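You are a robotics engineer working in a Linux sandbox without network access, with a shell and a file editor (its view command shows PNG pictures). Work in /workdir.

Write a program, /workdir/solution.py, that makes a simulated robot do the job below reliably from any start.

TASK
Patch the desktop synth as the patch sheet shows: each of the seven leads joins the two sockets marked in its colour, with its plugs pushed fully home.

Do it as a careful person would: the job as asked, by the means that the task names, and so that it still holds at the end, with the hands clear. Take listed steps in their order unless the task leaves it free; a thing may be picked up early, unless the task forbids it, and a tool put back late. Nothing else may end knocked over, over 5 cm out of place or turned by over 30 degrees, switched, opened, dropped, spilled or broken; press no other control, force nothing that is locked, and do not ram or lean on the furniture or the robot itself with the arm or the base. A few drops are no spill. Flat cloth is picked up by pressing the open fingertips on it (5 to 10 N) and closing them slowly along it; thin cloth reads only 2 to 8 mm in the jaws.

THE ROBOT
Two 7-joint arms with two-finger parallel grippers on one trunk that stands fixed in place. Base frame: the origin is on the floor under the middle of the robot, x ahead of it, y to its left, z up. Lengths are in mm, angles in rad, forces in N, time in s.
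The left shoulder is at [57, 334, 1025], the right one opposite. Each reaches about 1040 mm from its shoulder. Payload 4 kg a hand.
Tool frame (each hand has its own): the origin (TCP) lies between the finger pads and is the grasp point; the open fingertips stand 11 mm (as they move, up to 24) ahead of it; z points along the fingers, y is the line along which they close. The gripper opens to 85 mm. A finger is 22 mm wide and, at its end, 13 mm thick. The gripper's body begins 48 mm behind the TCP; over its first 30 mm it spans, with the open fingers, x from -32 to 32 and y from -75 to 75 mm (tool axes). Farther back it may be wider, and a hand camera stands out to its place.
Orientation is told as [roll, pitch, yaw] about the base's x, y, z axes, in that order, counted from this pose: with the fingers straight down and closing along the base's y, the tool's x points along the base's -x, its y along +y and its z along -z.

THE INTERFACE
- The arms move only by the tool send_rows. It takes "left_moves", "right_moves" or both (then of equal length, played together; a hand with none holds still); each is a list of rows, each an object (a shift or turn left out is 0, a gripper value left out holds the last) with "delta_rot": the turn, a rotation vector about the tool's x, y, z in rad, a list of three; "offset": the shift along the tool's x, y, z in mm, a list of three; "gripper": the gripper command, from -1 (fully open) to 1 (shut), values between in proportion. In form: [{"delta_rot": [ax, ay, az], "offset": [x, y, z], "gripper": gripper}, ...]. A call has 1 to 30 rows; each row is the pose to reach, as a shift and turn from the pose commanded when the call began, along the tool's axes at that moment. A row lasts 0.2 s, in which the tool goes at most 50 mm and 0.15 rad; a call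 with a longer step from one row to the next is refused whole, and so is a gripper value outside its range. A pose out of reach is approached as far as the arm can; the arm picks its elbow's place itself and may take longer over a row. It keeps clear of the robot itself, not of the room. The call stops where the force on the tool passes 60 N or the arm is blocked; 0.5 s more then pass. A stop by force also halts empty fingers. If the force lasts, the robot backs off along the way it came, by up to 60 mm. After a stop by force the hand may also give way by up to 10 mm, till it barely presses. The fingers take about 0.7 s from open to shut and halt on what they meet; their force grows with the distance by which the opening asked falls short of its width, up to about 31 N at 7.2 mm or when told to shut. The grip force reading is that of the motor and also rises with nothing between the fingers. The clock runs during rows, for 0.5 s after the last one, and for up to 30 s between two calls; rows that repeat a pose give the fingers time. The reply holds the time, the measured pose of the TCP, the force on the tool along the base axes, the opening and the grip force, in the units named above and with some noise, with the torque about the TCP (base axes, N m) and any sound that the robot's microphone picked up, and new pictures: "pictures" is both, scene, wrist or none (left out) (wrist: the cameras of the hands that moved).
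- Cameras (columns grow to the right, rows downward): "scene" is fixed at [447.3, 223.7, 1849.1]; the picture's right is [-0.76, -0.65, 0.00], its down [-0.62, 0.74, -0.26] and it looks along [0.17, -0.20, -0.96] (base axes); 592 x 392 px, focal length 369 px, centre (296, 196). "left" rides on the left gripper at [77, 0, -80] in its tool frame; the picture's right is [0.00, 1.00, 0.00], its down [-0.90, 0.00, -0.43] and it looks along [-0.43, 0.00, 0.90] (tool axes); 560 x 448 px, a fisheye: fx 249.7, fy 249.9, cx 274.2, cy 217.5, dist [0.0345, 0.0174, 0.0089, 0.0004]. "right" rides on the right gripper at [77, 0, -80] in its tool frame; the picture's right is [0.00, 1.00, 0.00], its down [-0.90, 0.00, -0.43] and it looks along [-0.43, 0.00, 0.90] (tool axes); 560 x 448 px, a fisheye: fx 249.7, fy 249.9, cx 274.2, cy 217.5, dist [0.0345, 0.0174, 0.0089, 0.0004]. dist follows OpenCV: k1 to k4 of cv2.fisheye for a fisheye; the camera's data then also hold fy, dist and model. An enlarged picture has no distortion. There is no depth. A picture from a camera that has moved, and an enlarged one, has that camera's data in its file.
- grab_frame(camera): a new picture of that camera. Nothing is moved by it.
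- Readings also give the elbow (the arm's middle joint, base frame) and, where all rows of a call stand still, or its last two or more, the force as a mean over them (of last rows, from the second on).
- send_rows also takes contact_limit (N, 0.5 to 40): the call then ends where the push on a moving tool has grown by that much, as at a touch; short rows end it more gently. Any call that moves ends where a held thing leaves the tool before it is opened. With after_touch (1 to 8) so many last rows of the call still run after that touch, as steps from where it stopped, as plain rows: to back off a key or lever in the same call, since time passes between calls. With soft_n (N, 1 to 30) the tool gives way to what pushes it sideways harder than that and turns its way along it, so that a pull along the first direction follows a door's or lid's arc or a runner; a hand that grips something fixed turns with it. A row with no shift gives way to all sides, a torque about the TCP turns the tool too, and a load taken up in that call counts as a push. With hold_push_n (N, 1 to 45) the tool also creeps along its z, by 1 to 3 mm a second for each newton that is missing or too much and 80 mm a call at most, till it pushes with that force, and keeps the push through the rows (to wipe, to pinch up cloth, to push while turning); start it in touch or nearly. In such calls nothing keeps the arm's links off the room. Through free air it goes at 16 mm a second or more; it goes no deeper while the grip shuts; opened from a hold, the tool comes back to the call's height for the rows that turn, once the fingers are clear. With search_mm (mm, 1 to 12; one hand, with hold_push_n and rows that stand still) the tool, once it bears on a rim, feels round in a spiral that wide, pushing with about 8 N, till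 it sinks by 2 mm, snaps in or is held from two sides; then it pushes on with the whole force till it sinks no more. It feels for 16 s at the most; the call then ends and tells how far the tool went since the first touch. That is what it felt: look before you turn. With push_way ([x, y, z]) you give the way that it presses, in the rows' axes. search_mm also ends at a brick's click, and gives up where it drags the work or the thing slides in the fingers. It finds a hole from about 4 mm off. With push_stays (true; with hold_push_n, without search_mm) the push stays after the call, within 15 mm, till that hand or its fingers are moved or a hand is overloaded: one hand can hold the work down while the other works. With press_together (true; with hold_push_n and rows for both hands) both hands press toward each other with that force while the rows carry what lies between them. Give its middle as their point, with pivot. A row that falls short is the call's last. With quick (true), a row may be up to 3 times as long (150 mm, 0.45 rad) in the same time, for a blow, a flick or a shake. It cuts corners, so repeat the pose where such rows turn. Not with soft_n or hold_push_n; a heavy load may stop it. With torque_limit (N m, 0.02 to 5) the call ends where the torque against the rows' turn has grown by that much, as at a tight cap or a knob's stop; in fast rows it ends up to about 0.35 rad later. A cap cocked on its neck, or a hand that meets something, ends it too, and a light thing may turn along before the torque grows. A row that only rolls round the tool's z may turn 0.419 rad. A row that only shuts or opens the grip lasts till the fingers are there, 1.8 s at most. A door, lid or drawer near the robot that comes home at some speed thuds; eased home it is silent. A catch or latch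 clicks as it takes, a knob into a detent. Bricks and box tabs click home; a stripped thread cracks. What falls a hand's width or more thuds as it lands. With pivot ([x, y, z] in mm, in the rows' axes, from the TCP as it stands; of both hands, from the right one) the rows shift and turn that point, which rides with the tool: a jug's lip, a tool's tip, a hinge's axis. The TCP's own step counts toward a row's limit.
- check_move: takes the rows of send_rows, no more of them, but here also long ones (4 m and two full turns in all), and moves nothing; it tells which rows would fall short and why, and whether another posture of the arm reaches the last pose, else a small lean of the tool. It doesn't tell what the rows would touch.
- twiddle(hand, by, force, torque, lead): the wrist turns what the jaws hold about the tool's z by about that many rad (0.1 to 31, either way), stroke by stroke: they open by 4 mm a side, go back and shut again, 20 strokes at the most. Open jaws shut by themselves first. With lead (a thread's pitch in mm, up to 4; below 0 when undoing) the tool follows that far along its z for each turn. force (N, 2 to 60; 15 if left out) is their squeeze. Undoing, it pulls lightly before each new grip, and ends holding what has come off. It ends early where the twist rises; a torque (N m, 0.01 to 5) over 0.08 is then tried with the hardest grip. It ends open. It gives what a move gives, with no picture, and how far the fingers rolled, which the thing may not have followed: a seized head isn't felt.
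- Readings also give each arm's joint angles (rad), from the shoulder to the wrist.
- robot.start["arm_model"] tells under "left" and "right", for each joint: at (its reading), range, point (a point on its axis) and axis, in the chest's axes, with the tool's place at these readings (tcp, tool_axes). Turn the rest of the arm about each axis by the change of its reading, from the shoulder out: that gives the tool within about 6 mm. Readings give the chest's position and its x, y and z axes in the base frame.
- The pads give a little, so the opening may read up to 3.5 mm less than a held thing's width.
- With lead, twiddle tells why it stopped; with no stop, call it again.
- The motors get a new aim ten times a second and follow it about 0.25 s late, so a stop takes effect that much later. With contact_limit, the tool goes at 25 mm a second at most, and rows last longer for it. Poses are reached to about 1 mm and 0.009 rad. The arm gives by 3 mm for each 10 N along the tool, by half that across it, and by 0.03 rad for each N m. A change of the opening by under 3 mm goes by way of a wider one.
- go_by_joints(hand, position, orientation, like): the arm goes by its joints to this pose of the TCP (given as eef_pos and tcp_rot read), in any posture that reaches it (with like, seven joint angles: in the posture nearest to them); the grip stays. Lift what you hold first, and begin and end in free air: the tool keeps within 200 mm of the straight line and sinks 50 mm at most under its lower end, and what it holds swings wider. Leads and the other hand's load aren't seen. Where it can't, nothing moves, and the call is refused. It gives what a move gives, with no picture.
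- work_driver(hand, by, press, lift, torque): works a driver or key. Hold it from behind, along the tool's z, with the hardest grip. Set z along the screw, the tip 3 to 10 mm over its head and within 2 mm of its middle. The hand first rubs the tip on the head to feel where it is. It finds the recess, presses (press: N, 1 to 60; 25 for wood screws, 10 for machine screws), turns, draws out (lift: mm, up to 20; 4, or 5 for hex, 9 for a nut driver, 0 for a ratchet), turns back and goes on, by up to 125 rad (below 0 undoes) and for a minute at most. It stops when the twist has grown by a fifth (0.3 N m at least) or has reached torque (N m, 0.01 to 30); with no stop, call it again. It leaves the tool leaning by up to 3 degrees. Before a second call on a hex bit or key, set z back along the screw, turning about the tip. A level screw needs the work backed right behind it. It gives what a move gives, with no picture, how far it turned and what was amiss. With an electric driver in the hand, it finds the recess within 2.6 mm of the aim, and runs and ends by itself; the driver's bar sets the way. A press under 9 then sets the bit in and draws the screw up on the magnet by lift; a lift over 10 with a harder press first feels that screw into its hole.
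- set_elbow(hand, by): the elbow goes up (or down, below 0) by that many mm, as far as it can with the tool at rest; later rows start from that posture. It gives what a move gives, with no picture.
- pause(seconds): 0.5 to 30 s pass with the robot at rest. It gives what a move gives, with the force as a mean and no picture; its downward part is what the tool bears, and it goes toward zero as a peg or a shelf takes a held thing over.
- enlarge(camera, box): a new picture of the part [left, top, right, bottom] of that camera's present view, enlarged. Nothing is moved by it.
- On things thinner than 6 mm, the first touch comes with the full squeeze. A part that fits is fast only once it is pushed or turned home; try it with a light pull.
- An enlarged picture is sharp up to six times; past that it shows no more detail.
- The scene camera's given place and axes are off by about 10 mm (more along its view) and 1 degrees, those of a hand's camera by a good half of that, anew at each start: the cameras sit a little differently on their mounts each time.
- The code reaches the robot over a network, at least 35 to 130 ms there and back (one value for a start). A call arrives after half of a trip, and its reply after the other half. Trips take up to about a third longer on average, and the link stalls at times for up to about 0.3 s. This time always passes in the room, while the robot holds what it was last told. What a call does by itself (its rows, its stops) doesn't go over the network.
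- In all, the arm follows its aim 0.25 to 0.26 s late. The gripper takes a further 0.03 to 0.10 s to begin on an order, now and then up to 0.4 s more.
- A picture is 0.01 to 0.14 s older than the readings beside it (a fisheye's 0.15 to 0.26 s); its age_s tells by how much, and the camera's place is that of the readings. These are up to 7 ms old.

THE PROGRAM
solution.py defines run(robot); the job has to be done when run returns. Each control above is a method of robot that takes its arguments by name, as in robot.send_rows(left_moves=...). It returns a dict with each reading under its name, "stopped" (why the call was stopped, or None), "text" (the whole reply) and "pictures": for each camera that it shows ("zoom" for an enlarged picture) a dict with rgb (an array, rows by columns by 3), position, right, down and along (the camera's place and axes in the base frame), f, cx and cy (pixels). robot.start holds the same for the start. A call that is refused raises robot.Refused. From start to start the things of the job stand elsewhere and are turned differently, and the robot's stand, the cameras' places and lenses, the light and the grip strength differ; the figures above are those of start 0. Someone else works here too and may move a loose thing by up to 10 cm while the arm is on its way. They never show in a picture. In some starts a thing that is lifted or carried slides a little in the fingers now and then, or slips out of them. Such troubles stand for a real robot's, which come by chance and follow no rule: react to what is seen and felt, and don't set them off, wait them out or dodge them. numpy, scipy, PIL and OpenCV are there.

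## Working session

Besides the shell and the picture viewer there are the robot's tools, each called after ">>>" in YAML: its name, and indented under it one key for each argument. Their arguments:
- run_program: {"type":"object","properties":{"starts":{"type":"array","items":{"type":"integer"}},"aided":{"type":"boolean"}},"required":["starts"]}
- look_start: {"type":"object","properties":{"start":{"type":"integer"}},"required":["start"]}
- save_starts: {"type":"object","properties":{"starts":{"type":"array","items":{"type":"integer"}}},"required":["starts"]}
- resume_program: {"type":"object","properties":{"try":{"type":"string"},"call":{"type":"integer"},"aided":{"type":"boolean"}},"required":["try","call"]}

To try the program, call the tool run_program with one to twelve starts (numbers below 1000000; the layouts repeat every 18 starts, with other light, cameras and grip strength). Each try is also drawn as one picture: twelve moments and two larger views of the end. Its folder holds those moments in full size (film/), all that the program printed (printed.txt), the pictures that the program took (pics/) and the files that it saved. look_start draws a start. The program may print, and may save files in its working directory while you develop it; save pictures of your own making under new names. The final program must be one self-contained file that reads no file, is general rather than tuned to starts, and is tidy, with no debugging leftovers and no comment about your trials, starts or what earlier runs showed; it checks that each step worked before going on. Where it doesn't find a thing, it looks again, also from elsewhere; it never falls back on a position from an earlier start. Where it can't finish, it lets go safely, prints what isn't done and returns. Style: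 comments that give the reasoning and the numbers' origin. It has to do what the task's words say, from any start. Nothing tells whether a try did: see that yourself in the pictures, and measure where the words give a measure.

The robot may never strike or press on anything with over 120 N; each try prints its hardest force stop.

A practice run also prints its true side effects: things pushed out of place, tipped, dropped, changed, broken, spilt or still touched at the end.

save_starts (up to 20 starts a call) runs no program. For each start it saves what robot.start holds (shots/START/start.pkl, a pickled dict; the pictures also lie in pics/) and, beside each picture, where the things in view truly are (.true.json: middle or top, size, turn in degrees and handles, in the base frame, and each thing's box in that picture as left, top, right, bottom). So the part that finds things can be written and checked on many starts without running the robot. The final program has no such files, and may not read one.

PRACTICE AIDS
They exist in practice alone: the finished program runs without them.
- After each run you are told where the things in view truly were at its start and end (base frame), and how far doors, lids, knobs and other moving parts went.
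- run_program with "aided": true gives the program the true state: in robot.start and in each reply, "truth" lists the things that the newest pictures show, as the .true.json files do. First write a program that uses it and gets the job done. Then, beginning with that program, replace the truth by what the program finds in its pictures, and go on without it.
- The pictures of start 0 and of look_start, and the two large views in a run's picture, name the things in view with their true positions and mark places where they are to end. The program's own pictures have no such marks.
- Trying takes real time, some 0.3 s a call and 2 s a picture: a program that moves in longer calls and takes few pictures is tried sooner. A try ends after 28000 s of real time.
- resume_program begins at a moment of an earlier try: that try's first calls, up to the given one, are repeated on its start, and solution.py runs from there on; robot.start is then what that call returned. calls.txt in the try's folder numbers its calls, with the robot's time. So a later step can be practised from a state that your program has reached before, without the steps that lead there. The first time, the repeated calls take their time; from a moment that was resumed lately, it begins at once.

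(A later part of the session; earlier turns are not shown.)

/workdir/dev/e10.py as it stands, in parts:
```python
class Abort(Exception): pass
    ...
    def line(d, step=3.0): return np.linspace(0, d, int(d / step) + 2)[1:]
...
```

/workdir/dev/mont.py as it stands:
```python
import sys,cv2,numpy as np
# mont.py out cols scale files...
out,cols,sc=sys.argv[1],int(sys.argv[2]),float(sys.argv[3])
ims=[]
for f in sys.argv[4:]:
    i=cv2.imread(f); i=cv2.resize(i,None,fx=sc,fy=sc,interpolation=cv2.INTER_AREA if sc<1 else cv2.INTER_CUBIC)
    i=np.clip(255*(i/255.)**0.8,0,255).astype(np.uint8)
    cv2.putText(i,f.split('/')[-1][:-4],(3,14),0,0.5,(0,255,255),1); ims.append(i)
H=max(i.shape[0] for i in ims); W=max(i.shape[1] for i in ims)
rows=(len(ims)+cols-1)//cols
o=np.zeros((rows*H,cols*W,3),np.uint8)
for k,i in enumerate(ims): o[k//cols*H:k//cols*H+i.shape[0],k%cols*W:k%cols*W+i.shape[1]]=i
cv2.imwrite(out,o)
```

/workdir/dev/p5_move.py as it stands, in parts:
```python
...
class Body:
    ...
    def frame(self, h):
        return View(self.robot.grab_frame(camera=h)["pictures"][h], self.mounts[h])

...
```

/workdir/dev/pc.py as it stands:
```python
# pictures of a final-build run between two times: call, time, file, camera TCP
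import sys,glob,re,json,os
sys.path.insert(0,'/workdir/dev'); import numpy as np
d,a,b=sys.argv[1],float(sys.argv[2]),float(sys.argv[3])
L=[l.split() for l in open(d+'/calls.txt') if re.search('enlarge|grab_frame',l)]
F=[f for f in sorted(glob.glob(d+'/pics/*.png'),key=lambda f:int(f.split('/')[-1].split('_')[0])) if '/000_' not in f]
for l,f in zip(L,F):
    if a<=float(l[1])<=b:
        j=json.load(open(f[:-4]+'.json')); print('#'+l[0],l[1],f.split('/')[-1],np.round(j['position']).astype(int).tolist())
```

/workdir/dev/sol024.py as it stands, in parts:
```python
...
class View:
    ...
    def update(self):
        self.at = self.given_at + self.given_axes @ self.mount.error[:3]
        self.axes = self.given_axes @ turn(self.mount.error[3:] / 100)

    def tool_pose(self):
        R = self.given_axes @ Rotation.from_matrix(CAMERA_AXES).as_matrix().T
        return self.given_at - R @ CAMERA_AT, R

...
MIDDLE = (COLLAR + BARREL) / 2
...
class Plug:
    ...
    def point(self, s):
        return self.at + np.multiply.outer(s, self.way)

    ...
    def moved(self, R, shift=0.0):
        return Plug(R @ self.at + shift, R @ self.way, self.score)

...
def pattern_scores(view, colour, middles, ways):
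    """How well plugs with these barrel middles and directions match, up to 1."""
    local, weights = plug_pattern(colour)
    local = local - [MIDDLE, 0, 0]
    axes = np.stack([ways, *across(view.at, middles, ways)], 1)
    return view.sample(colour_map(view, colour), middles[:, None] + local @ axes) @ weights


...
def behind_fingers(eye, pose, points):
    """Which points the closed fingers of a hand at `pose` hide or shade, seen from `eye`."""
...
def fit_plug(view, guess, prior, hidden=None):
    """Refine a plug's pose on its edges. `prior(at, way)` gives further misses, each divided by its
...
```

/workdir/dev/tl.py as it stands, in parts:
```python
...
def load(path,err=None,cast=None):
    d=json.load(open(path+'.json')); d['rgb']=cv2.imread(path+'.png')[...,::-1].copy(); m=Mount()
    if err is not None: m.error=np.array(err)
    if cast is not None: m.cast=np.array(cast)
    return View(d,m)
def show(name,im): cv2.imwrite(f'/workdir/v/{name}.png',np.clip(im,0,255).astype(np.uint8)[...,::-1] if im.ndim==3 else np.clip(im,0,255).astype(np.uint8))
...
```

View /workdir/v/a.png

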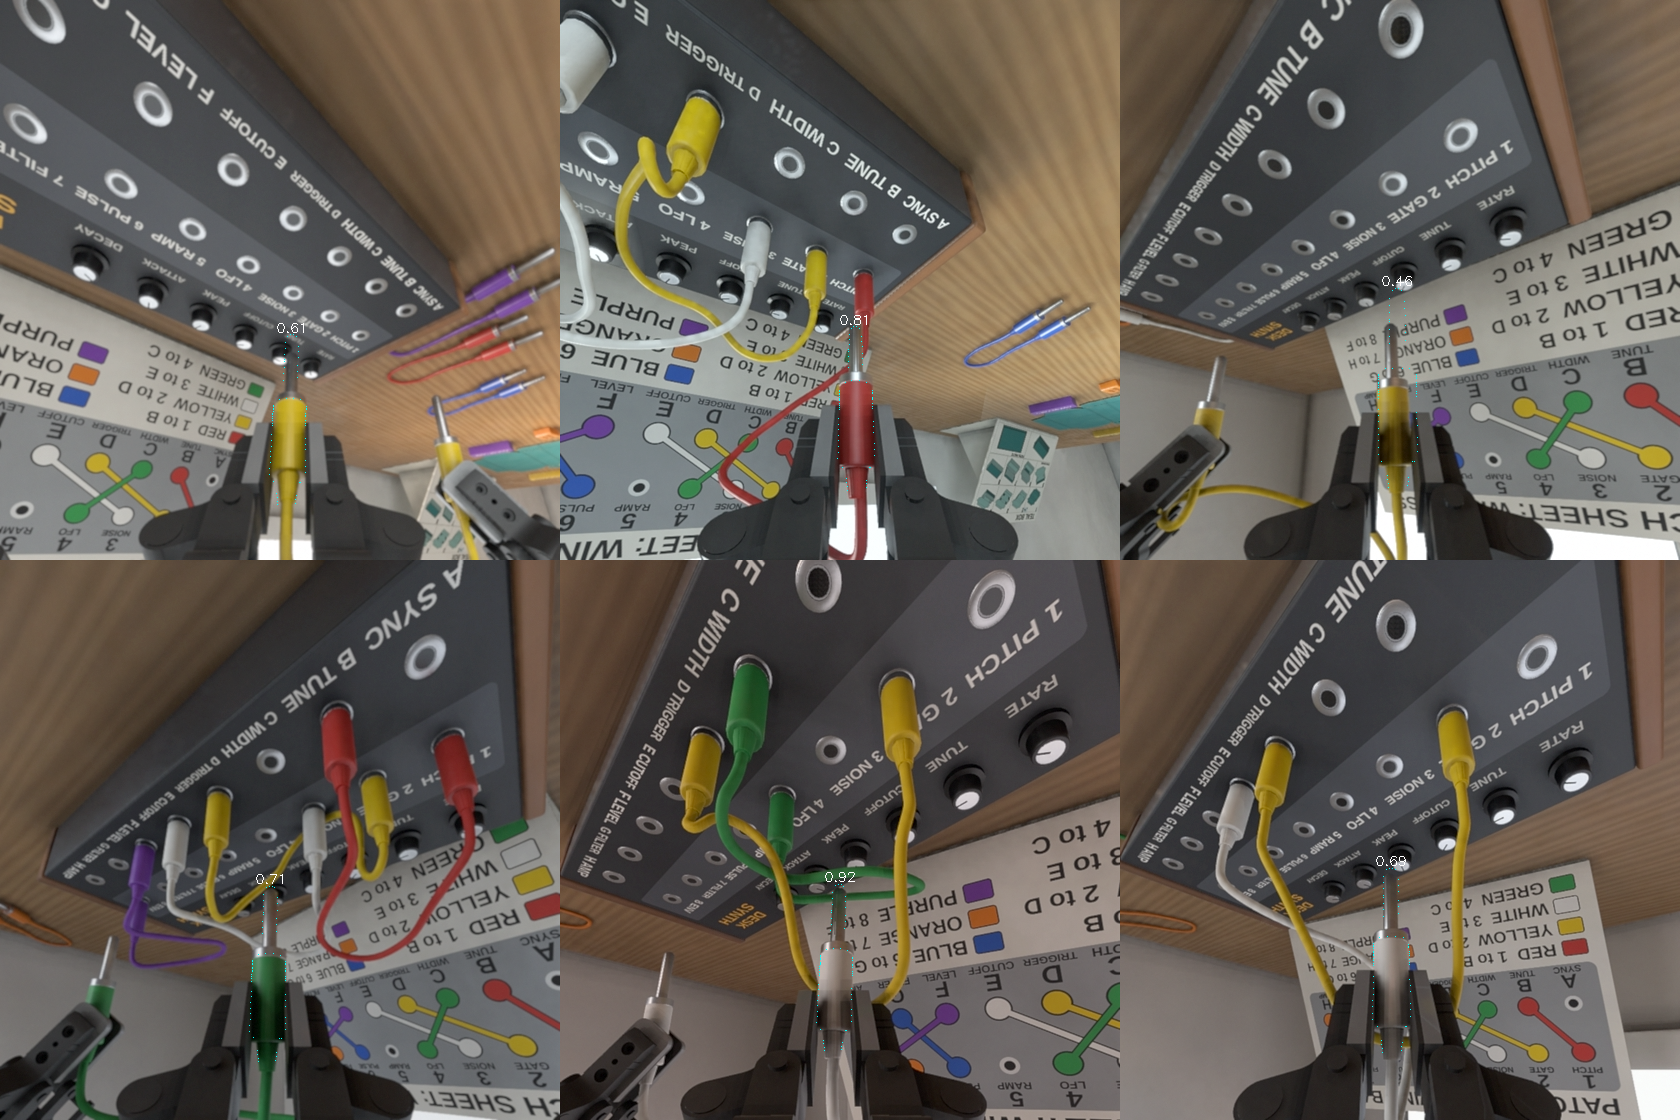

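```bash
cd /workdir; nproc; cat > dev/t46.py <<'EOF'
import os; os.environ['OMP_NUM_THREADS']='1'; os.environ['OPENBLAS_NUM_THREADS']='1'
exec(open('/workdir/dev/tl.py').read()); cv2.setNumThreads(1)
from multiprocessing import Pool
D={(o['run'],o['n']):o for o in pickle.load(open('/workdir/dev/ins.pkl','rb'))}
D.update({(o['run'],o['n']):o for o in pickle.load(open('/workdir/dev/ins2.pkl','rb'))})
def job(o):
    v=load(o['pic'][:-4],*o['mount']); p,R=v.tool_pose()
    a=np.radians(o['pitch']); way=np.array([np.sin(a),0,np.cos(a)]); frame=np.array([way,np.cross([0,1,0],way),[0,1,0]])
    old=Plug(o['old'],way); out=[]
    for along,dist in itertools.product(np.arange(-12,12.1,3),(0,-6)):
        start=old.moved(np.eye(3),np.array([along,dist,0])@frame)
        def prior(at,w):
            slide=frame@((at-p)@R-start.at*[1,0,1])
            return np.r_[slide/[4,3,1],(w@R-old.way)/0.005]
        f=fit_plug(v,start.moved(R,p),prior,lambda pts:behind_fingers(v.at,(p,R),pts))
        m=pattern_scores(v,o['lead'],f.point([MIDDLE]),f.way[None])[0]
        g=f.moved(R.T,-R.T@p); out.append([along,dist,*(frame@(g.at-old.at)),f.score,m])
    o['multi']=np.array(out); return o
t=time.time()
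with Pool(os.cpu_count()) as P: out=P.map(job,list(D.values()),4)
print(time.time()-t); pickle.dump(out,open('/workdir/dev/ins3.pkl','wb'))
EOF
timeout 570 python dev/t46.py
```

```text
2
```

```bash
cd /workdir; ls -la dev/ins3.pkl; sed -i 's/^t=time.time()$/t=time.time(); L=list(D.values()); job(L[0]); print(time.time()-t); job(L[1]); print(time.time()-t); sys.exit() if len(sys.argv)>1 else 0/' dev/t46.py; python dev/t46.py 1
```

```text
5.436082601547241
10.748791694641113
ls: cannot access 'dev/ins3.pkl': No such file or directory
```

```bash
cd /workdir; sed -i 's/itertools.product(np.arange(-12,12.1,3),(0,-6))/itertools.product(np.arange(-9,9.1,3),(-3,))/; s/^t=time.time(); L=.*/t=time.time(); L=[o for k,o in enumerate(D.values()) if len(o["touches"])>2 or k%3==0]; print(len(L))/; s/list(D.values()),4/L,4/' dev/t46.py; timeout 570 python dev/t46.py; cat > dev/t47.py <<'EOF'
exec(open('/workdir/dev/tl.py').read())
D=pickle.load(open('/workdir/dev/ins3.pkl','rb'))
rows=[]
for o in D:
    m=o['multi']; b=m[(m[:,5]+0.3*m[:,6]).argmax()]
    eo=o['e'][0]+o['slide'][1] if 'e' in o else np.nan
    rows.append([eo,o['e'][0] if 'e' in o else np.nan,b[2],b[3],b[5],b[6],o['fits'][0][1],len(o['touches'])])
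    if len(o['touches'])>3: print(o['run'][:3],o['run'][9:],o['lead'][:3],len(o['touches']),'true dist %.1f'%eo,'best',b[2:].round(2),'was',o['fits'])
X=np.array(rows); k=~np.isnan(X[:,0])
print('now',X[k,1].mean(),X[k,1].std())
for lo,hi in ((0,.6),(.6,.7),(.7,.8),(.8,.9),(.9,1.1),(0,1.1)):
    j=k&(X[:,4]>=lo)&(X[:,4]<hi); r=X[j,0]-X[j,3]; c=np.polyfit(X[j,3],X[j,0],1)
    print(lo,hi,j.sum(),'resid',r.mean().round(2),r.std().round(2),'now',X[j,1].std().round(2),c,(X[j,0]-np.polyval(c,X[j,3])).std().round(2))
im=np.full((700,700,3),255,np.uint8)
for x in X[k]: cv2.circle(im,(int(450+x[3]*30),int(250-x[0]*30)),3,(255,0,0) if x[4]>0.8 else (0,0,255),-1)
cv2.line(im,(0,250),(700,250),(0,0,0));cv2.line(im,(450,0),(450,700),(0,0,0));cv2.line(im,(0,700),(700,0),(0,200,0)); show('a',im)
EOF
python dev/t47.py
```

```text
240
203.1247067451477
020 200 ora 4 true dist -5.2 best [ 1.14 -6.26  0.44  0.76  0.87] was [([1.041, -0.026, 0.776], 0.61), ([1.1, -5.3, 0.5], 0.76)]
020 200 ora 5 true dist -2.7 best [ 2.11 -5.98 -0.66  0.9   0.91] was [([0.184, -0.01, -0.295], 0.55), ([2.1, -5.8, -0.7], 0.9)]
020 203 yel 4 true dist -5.0 best [ 1.06 -8.7   0.15  0.8   0.89] was [([1.8, 0.0, 0.6], 0.51), ([-0.5, -5.3, 0.3], 0.67)]
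020 206 yel 9 true dist nan best [ 2.16 -7.41 -0.37  0.68  1.  ] was [([0.251, -0.06, -0.153], 0.34), ([3.3, -4.2, -0.6], 0.55)]
020 211 yel 4 true dist -6.9 best [  2.71 -14.07  -2.35   0.97   0.97] was [([1.9, 0.0, -1.3], 0.5), ([4.5, -7.1, -2.0], 0.69)]
020 211 red 9 true dist nan best [3.02 0.21 1.33 0.91 0.77] was [([0.383, -0.042, -0.409], 0.55), ([-1.3, 2.1, -0.1], 0.36)]
021 237 blu 7 true dist 1.9 best [-0.61  1.83  0.38  0.84  1.  ] was [([-0.381, 0.004, 0.423], 0.77), ([-0.6, 1.7, 0.4], 0.84)]
021 240 red 6 true dist 1.0 best [ 2.89 -0.27  0.64  0.91  0.95] was [([2.8, -0.0, 0.6], 0.86), ([2.8, -0.2, 0.6], 0.91)]
021 241 pur 12 true dist 0.1 best [-0.2  -0.7   0.85  0.83  0.94] was [([-0.447, -0.019, 0.877], 0.83), ([-0.285, -0.35, 0.867], 0.83)]
021 241 gre 5 true dist 4.4 best [-4.82 -1.74  0.04  0.75  0.9 ] was [([-2.1, -0.0, 0.2], 0.72), ([-2.7, 3.2, 0.3], 0.68)]
021 242 yel 4 true dist -5.5 best [ 0.43 -7.44  0.65  0.86  0.88] was [([0.626, 0.05, -0.316], 0.59), ([-0.4, -5.5, 0.5], 0.78)]
021 245 red 7 true dist -2.2 best [ 2.86 -4.05  0.46  0.71  1.  ] was [([2.0, -0.0, 0.5], 0.52), ([2.6, -3.5, 0.5], 0.78)]
021 247 yel 9 true dist nan best [ -8.14 -10.31  -0.85   0.62   0.54] was [([0.268, 0.02, -1.14], 0.33), ([-3.5, 1.8, -0.8], 0.49)]
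021 247 gre 7 true dist -0.2 best [-0.77  0.23 -2.3   0.71  1.  ] was [([-0.8, -0.0, -2.3], 0.7), ([-0.5, -0.7, -2.3], 0.7)]
021 250 whi 4 true dist -3.6 best [ 2.34 -5.02  0.09  0.89  0.31] was [([1.161, -0.06, -0.063], 0.66), ([4.1, -1.2, -0.1], 0.65)]
021 255 gre 6 true dist -0.2 best [-0.76 -0.49 -0.16  0.85  0.98] was [([-0.907, -0.106, -0.157], 0.77), ([-0.774, -0.535, -0.159], 0.85)]
021 265 yel 8 true dist -10.0 best [  1.85 -12.72   0.74   1.     1.  ] was [([1.6, -0.0, 1.0], 0.67), ([1.9, -0.7, 1.0], 0.67)]
022 271 gre 13 true dist nan best [-0.98 -0.8  -0.76  0.69  1.  ] was [([-1.242, 0.006, -0.79], 0.63), ([-1.08, -0.433, -0.775], 0.69)]
022 273 whi 9 true dist nan best [-10.84  -0.95   1.62   0.65  -0.24] was [([0.307, 0.025, 0.724], 0.49), ([-7.4, -2.9, 1.6], 0.64)]
022 282 whi 4 true dist -5.0 best [-7.05  2.54 -0.75  0.71 -0.03] was [([2.6, -0.1, 1.5], 0.71), ([2.8, 2.2, 0.2], 0.35)]
022 283 yel 4 true dist -7.7 best [  2.54 -12.49  -0.1    1.     0.97] was [([-1.8, -0.0, 0.3], 0.48), ([2.1, -6.6, 0.0], 0.43)]
022 285 whi 7 true dist nan best [ 3.1   2.17  0.08  0.59 -0.33] was [([0.377, -0.024, 0.169], 0.62), ([8.1, -2.8, 0.6], 0.42)]
023 283 yel 7 true dist 1.0 best [-0.39 -2.47 -1.68  0.97  1.  ] was [([-0.1, -0.1, -1.7], 0.93), ([-0.6, -2.1, -1.7], 0.97)]
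023 286 whi 11 true dist nan best [ 1.53 -5.74 -0.36  0.82 -0.22] was [([-0.837, 0.02, -0.611], 0.69), ([6.1, -3.2, -0.3], 0.61)]
023 292 yel 4 true dist -5.3 best [ 0.08 -6.23  0.09  0.91  0.97] was [([-0.868, -0.004, -0.204], 0.62), ([-5.1, 1.3, -0.1], 0.65)]
023 292 yel 4 true dist -6.8 best [ 2.07 -8.91  0.14  0.86  0.99] was [([0.271, -0.01, 0.275], 0.74), ([-0.5, -2.4, 0.2], 0.76)]
023 297 yel 4 true dist -6.6 best [ 9.31 -9.56  1.66  0.97  0.76] was [([0.1, -0.0, 1.6], 0.58), ([3.8, -5.2, 1.3], 0.58)]
now -0.3602182214610162 2.4111736370141617
0 0.6 4 resid 0.5 2.87 now 1.61 [ 0.03 -1.76] 1.61
0.6 0.7 26 resid 1.2 3.18 now 1.96 [ 0.12 -0.33] 1.93
0.7 0.8 69 resid 1.19 2.38 now 1.97 [ 0.35 -0.22] 1.61
0.8 0.9 83 resid 1.83 2.57 now 2.45 [0.36 0.14] 1.82
0.9 1.1 42 resid 2.0 1.68 now 3.07 [0.72 0.96] 1.42
0 1.1 224 resid 1.57 2.49 now 2.41 [0.41 0.05] 1.8
```

View /workdir/v/a.png

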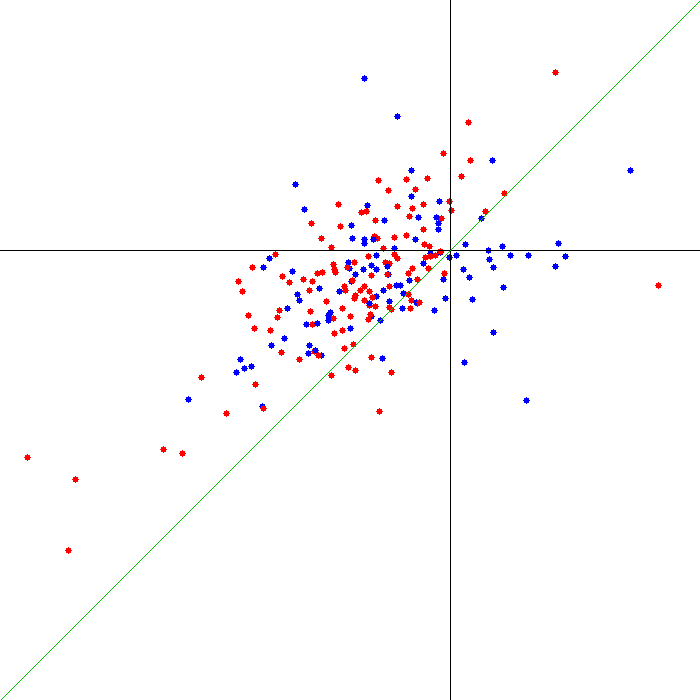

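```bash
cd /workdir; python dev/pc.py runs/024_start12019 740 1500 | head -30; sed -n 372,470p runs/024_start12019/calls.txt | awk '{printf "%s:%s%s ", $1,$2,substr($4,1,1)}'; d=runs/024_start12019; python dev/mont.py v/a.png 3 1.0 $d/pics/440_zoom.png $d/film/06_887s.png $d/film/07_1217s.png
```

```text
#386 743.8 434_zoom.png [574, -218, 1059]
#391 757.2 440_zoom.png [624, 0, 885]
#549 1043.7 604_zoom.png [574, -219, 1059]
#554 1053.7 609_zoom.png [542, 132, 1035]
#558 1063.4 613_zoom.png [665, 96, 964]
#569 1087.5 624_zoom.png [609, -207, 1129]
#571 1090.0 626_zoom.png [609, -207, 1129]
#573 1093.0 628_zoom.png [477, -167, 1053]
#575 1096.8 631_zoom.png [520, -97, 975]
#582 1123.1 638_zoom.png [609, 207, 1128]
#584 1125.2 640_zoom.png [609, 207, 1128]
#586 1128.0 642_zoom.png [500, 143, 1051]
#588 1131.6 644_zoom.png [549, 75, 970]
#592 1143.0 648_zoom.png [618, -116, 961]
#612 1180.8 669_zoom.png [672, -362, 962]
#631 1213.7 688_zoom.png [576, -213, 1059]
#634 1218.4 692_zoom.png [542, -499, 1036]
#638 1223.4 696_zoom.png [552, -545, 966]
#649 1250.4 707_zoom.png [609, 207, 1123]
#651 1252.2 709_zoom.png [609, 207, 1123]
#653 1254.8 711_zoom.png [506, 156, 1051]
#655 1258.1 713_zoom.png [562, 90, 992]
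#662 1275.7 720_zoom.png [608, -206, 1130]
#664 1277.8 722_zoom.png [608, -206, 1129]
#666 1280.3 724_zoom.png [608, -206, 1129]
#668 1283.3 727_zoom.png [469, -144, 1066]
#671 1289.2 730_zoom.png [517, -82, 954]
#675 1302.2 734_zoom.png [665, -152, 938]
#698 1347.0 757_zoom.png [624, -365, 954]
#717 1380.0 777_zoom.png [576, -212, 1059]
372:709.9p 373:710.0e 374:714.8g 375:715.7s 376:719.0g 377:724.6s 378:724.7e 379:727.0s 380:728.4p 381:730.7s 382:735.9s 383:739.1g 384:742.5g 385:743.6p 386:743.8e 387:747.6g 388:748.5s 389:751.6g 390:757.1s 391:757.2e 392:759.9s 393:760.9s 394:762.6s 395:767.2s 396:769.0s 397:770.0s 398:771.6s 399:772.8s 400:774.3s 401:775.3s 402:777.2s 403:778.4s 404:782.9s 405:784.4s 406:785.3s 407:786.7s 408:787.5s 409:788.9s 410:789.7s 411:791.1s 412:792.0s 413:795.1s 414:796.2s 415:798.3s 416:799.3s 417:802.0s 418:803.0s 419:805.7s 420:806.9s 421:808.3p 422:809.9s 423:810.7s 424:812.1s 425:813.0s 426:814.5s 427:815.3s 428:816.7s 429:817.8s 430:821.0s 431:822.0s 432:824.2s 433:825.2s 434:827.9s 435:828.9s 436:831.7s 437:832.7s 438:834.1p 439:835.7s 440:836.5s 441:837.8s 442:838.7s 443:840.0s 444:840.9s 445:842.4s 446:843.2s 447:846.6s 448:847.6s 449:849.6s 450:850.5s 451:853.6s 452:854.6s 453:857.6s 454:858.6s 455:860.1p 456:861.7s 457:862.5s 458:863.9s 459:864.8s 460:866.2s 461:867.0s 462:868.5s 463:869.5s 464:873.4s 465:874.5s 466:876.7s 467:882.2s 468:883.7s 469:886.5s 470:887.5s 
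```

View /workdir/v/a.png

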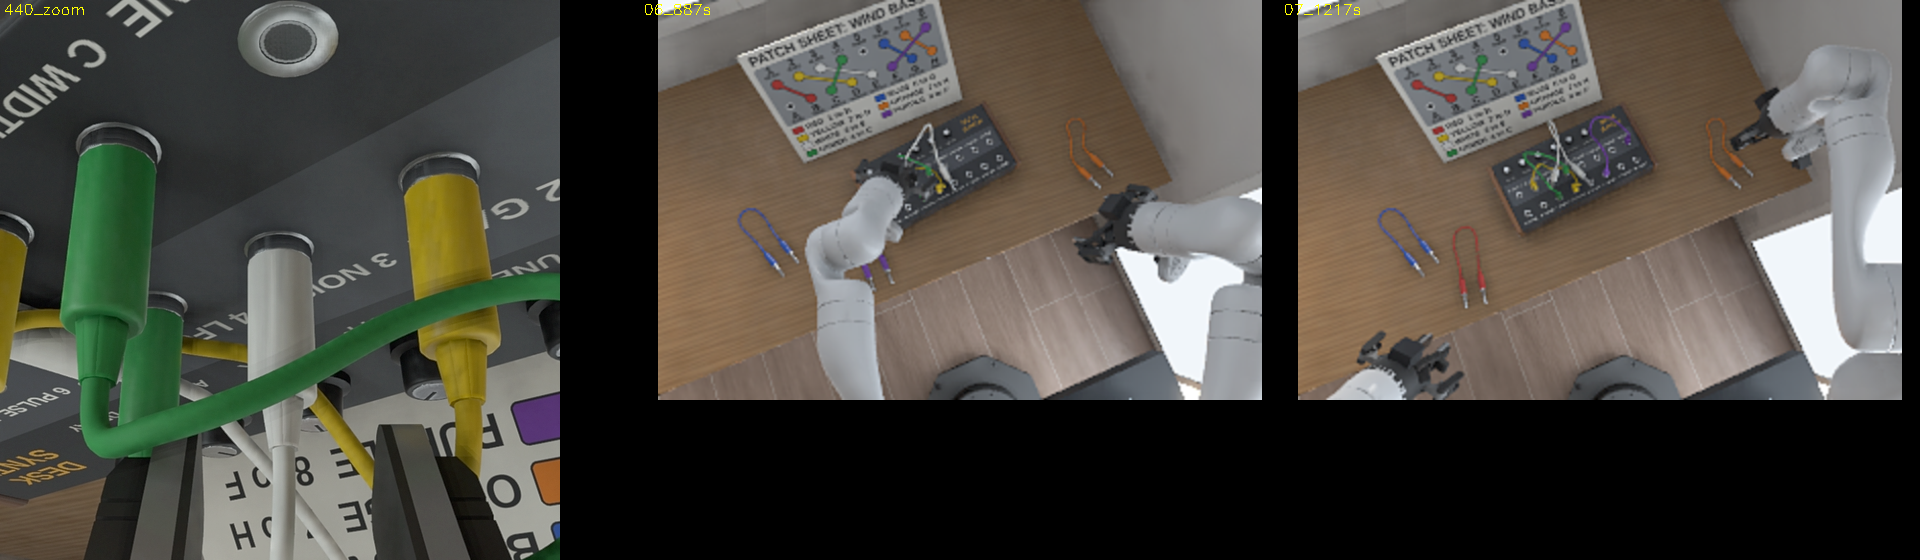

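```bash
cd /workdir; cat > dev/t48.py <<'EOF'
import pickle,numpy as np
np.set_printoptions(suppress=True,precision=1,linewidth=220)
D=pickle.load(open('/workdir/dev/ins2.pkl','rb'))
X=[]
for o in D:
    a=np.radians(o['heading']); B=np.array([[np.cos(a),np.sin(a)],[-np.sin(a),np.cos(a)]])
    T=o['touches']
    for u in T[:-1]:
        X.append([*(o['e']-B@u['rel'][:2]),*(B@u['F'][:2]),u['F'][2],30-u['rel'][2],*(B@u['rel'][:2]-[u['ahead'],u['aside']]),len(T)])
    if len(T)>4:
        print(o['run'],o['lead'],o['e'])
        for u in T: print('    ',(u['ahead'],u['aside']),'at',B@u['rel'][:2],'depth %.1f'%(30-u['rel'][2]),'F',B@u['F'][:2],u['F'][2])
X=np.array(X); r=np.hypot(X[:,0],X[:,1])
for lo,hi in ((0,1.5),(1.5,3),(3,4.5),(4.5,20)):
    k=(r>=lo)&(r<hi); print(lo,hi,k.sum(),'corr ahead %.2f aside %.2f'%(np.corrcoef(X[k,0],X[k,2])[0,1],np.corrcoef(X[k,1],X[k,3])[0,1]),'F mean',X[k,2:5].mean(0),'sd',X[k,2:5].std(0),'drift',X[k,6:8].mean(0),X[k,6:8].std(0))
EOF
python dev/t48.py
```

```text
020_start200 orange [3.1 0.6]
     (-1.0, 0.0) at [-1.5  1.7] depth 2.5 F [-0.4 -0. ] 2.1
     (-4.0, 0.0) at [-2.7 -0.8] depth 2.3 F [ 0.  -0.4] 0.4
     (2.5, 0.0) at [4.1 0.6] depth 4.6 F [-1.5 -0.1] 0.2
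     (-7.0, 0.0) at [-7.4 -0.3] depth 2.3 F [-0.7  0.8] 0.5
     (5.5, 0.0) at [3.7 0.7] depth 12.8 F [-3.5  1.1] 2.4
021_start237 blue [ 1.9 -1.1]
     (-1.0, 0.0) at [-1.5  1.8] depth -0.4 F [-1.   0.2] 1.6
     (-4.0, 0.0) at [-3.4  0.3] depth -0.4 F [ 0.2 -0.2] 0.4
     (2.5, 0.0) at [2.6 0.9] depth 0.6 F [-0.6 -0.1] 0.4
     (-7.0, 0.0) at [-7.5 -0.9] depth -0.5 F [ 0.6 -0.2] 0.1
     (5.5, 0.0) at [ 5.9 -0.5] depth -0.3 F [-0.1 -0.1] 0.0
     (-1.0, 3.0) at [-0.9  3. ] depth -0.4 F [ 0.1 -0.9] 0.4
     (-1.0, -3.0) at [ 1.4 -1.2] depth 9.6 F [4.1 1.7] 1.9
021_start240 red [1.  4.1]
     (-1.0, 0.0) at [-0.9  0.1] depth 1.7 F [-0.5  0.3] 1.1
     (-4.0, 0.0) at [-4.5  0.5] depth 1.5 F [-0.4  0.6] -0.1
     (2.5, 0.0) at [2.8 0.3] depth 1.7 F [-0.9  0.8] 1.8
     (-7.0, 0.0) at [-7.2 -0.1] depth 1.6 F [ 0.2 -0.5] 0.3
     (5.5, 0.0) at [6.  0.7] depth 1.6 F [-0.5 -0.4] 0.6
     (-1.0, 3.0) at [0.8 3.5] depth 11.0 F [2.4 0.5] 3.5
021_start241 purple [ 0.1 -0.2]
     (-1.0, 0.0) at [0.8 0.1] depth 3.4 F [-1.8 -0.3] 0.0
     (-4.0, 0.0) at [-3.4 -0.3] depth 1.3 F [0.1 0.1] 0.7
     (2.5, 0.0) at [ 1.1 -0.1] depth 3.1 F [-1.7 -0.8] 0.7
     (-7.0, 0.0) at [-8.6  0.3] depth 0.8 F [0.7 0.2] 0.9
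     (5.5, 0.0) at [ 5.4 -1.9] depth 1.0 F [-0.2  0.5] 0.5
     (-1.0, 3.0) at [-2.1  3. ] depth 1.3 F [0.3 0.2] 1.0
     (-1.0, -3.0) at [ 0.6 -2. ] depth 2.3 F [-0.8  0.8] 0.6
     (-10.0, 0.0) at [-10.2  -0.3] depth 0.9 F [ 1.5 -0. ] 1.7
     (8.5, 0.0) at [ 7.6 -0.4] depth 1.3 F [-0.8 -0.8] -0.7
     (-3.7, 0.0) at [-3.7 -0.6] depth 1.3 F [-0.2  0.7] 1.7
     (-1.0, -2.7) at [-0.4 -2.8] depth 1.6 F [-0.5  0.3] 1.2
     (-1.0, 2.7) at [0.2 0.4] depth 11.3 F [ 0.8 -1.8] 2.2
021_start241 green [ 4.4 -0.1]
     (-1.0, 0.0) at [-0.9  0.8] depth -2.1 F [-0.6 -0.5] 1.3
     (-4.0, 0.0) at [-4.2  0.6] depth -2.2 F [-0.2  0.2] 0.5
     (2.5, 0.0) at [4.4 0.5] depth 6.4 F [ 2.9 -0.1] 0.6
     (-7.0, 0.0) at [-6.8 -0.1] depth -2.3 F [ 0.1 -0.1] 1.4
     (5.5, 0.0) at [5.3 0.3] depth 7.2 F [0.4 1.3] 0.1
021_start245 red [ 1.3 -0.5]
     (-1.0, 0.0) at [-0.2 -0.1] depth 4.6 F [ 0.6 -1.4] 0.5
     (-4.0, 0.0) at [-4.5  0.7] depth 2.4 F [0.3 1.2] 2.5
     (2.5, 0.0) at [ 2.3 -0.2] depth 3.9 F [-1.1 -0.6] -0.4
     (-7.0, 0.0) at [-6.4  0.2] depth 2.4 F [ 0.7 -0.7] 0.3
     (5.5, 0.0) at [4.9 1.3] depth 2.4 F [-0.2  1.7] 0.6
     (-1.0, 3.0) at [-0.4  3. ] depth 2.5 F [0.1 0.1] 1.4
     (-1.0, -3.0) at [ 1.1 -1.2] depth 11.1 F [2.  1.4] 1.0
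021_start247 green [-0.2 -1.3]
     (-1.0, 0.0) at [-0.3 -1. ] depth 1.3 F [-0.4 -0.3] -0.1
     (-4.0, 0.0) at [-5.3  1. ] depth -0.7 F [ 0.1 -0.2] 2.0
     (2.5, 0.0) at [1.2 0.6] depth -0.5 F [-0.1  0.4] 1.4
     (-7.0, 0.0) at [-6.  -0.7] depth -0.7 F [-0.3  0.1] 0.6
     (5.5, 0.0) at [ 5.5 -0.4] depth -0.7 F [-0.4 -0.7] 1.1
     (-1.0, 3.0) at [-0.4  1.6] depth -0.5 F [ 0.3 -0.9] 1.0
     (-1.0, -3.0) at [ 0.  -1.9] depth 10.0 F [2.1 1.2] 2.3
021_start255 green [-0.1 -0.6]
     (-1.0, 0.0) at [ 0.3 -1. ] depth 2.8 F [-1.8  0.9] 0.9
     (-4.0, 0.0) at [-3.6  0.1] depth 1.0 F [2.2 0. ] 1.2
     (2.5, 0.0) at [ 1.1 -0.7] depth 2.1 F [-0.   1.3] 0.4
     (-7.0, 0.0) at [-6.2  1.2] depth 1.1 F [-0.4  0.7] 2.0
     (5.5, 0.0) at [ 4.6 -0.3] depth 1.0 F [-0.5  0.5] 1.1
     (-1.0, 3.0) at [-0.3  0.6] depth 10.1 F [ 2.  -2.5] 3.0
021_start265 yellow [-10.   -0.3]
     (-1.0, 0.0) at [-1.7  0.5] depth 1.4 F [-1. -0.] 1.3
     (-4.0, 0.0) at [-4.5 -0.7] depth 1.2 F [-0.2  0.4] 1.2
     (2.5, 0.0) at [2.3 0.2] depth 1.8 F [-1.6 -0.5] 1.3
     (-7.0, 0.0) at [-8.1 -0.2] depth 2.6 F [-0.9  0.7] 0.3
     (5.5, 0.0) at [5.5 0.8] depth 1.2 F [-0.8 -0.3] 1.9
     (-1.0, 3.0) at [-0.8  3.7] depth 1.2 F [-1.3  0.5] 1.1
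     (-1.0, -3.0) at [-0.5 -2.5] depth 1.3 F [ 0.1 -0.2] 0.9
     (-10.0, 0.0) at [-9.2 -0. ] depth 10.8 F [ 0.3 -0.7] 3.9
023_start283 yellow [ 1.1 -2.7]
     (-1.0, 0.0) at [-0.2  1.3] depth 1.8 F [-0.7 -1.1] 0.6
     (-4.0, 0.0) at [-4.9  0.1] depth 2.0 F [-0.4 -0.5] 1.4
     (2.5, 0.0) at [1.8 1.3] depth 1.9 F [-1.  -0.6] 1.3
     (-7.0, 0.0) at [-6.2  0.2] depth 2.0 F [0.8 0.3] 0.7
     (5.5, 0.0) at [6.  0.8] depth 1.8 F [-0.1  0.6] -0.2
     (-1.0, 3.0) at [-1.1  4.1] depth 1.9 F [-0.2 -0.6] -0.1
     (-1.0, -3.0) at [ 0.6 -2.6] depth 11.5 F [4.  0.7] 1.1
0 1.5 42 corr ahead 0.18 aside 0.51 F mean [-0.6 -0.2  0.2] sd [0.8 0.8 0.6] drift [ 0.1 -0.1] [0.8 0.5]
1.5 3 67 corr ahead 0.35 aside 0.31 F mean [-0.7 -0.   0.7] sd [0.7 0.6 0.6] drift [0.2 0.1] [0.7 0.6]
3 4.5 44 corr ahead 0.31 aside 0.16 F mean [-0.2  0.   1. ] sd [0.7 0.6 0.6] drift [0.2 0.1] [0.8 0.8]
4.5 20 93 corr ahead 0.28 aside 0.09 F mean [-0.3  0.   0.9] sd [0.6 0.5 0.6] drift [ 0.1 -0. ] [0.8 0.8]
```

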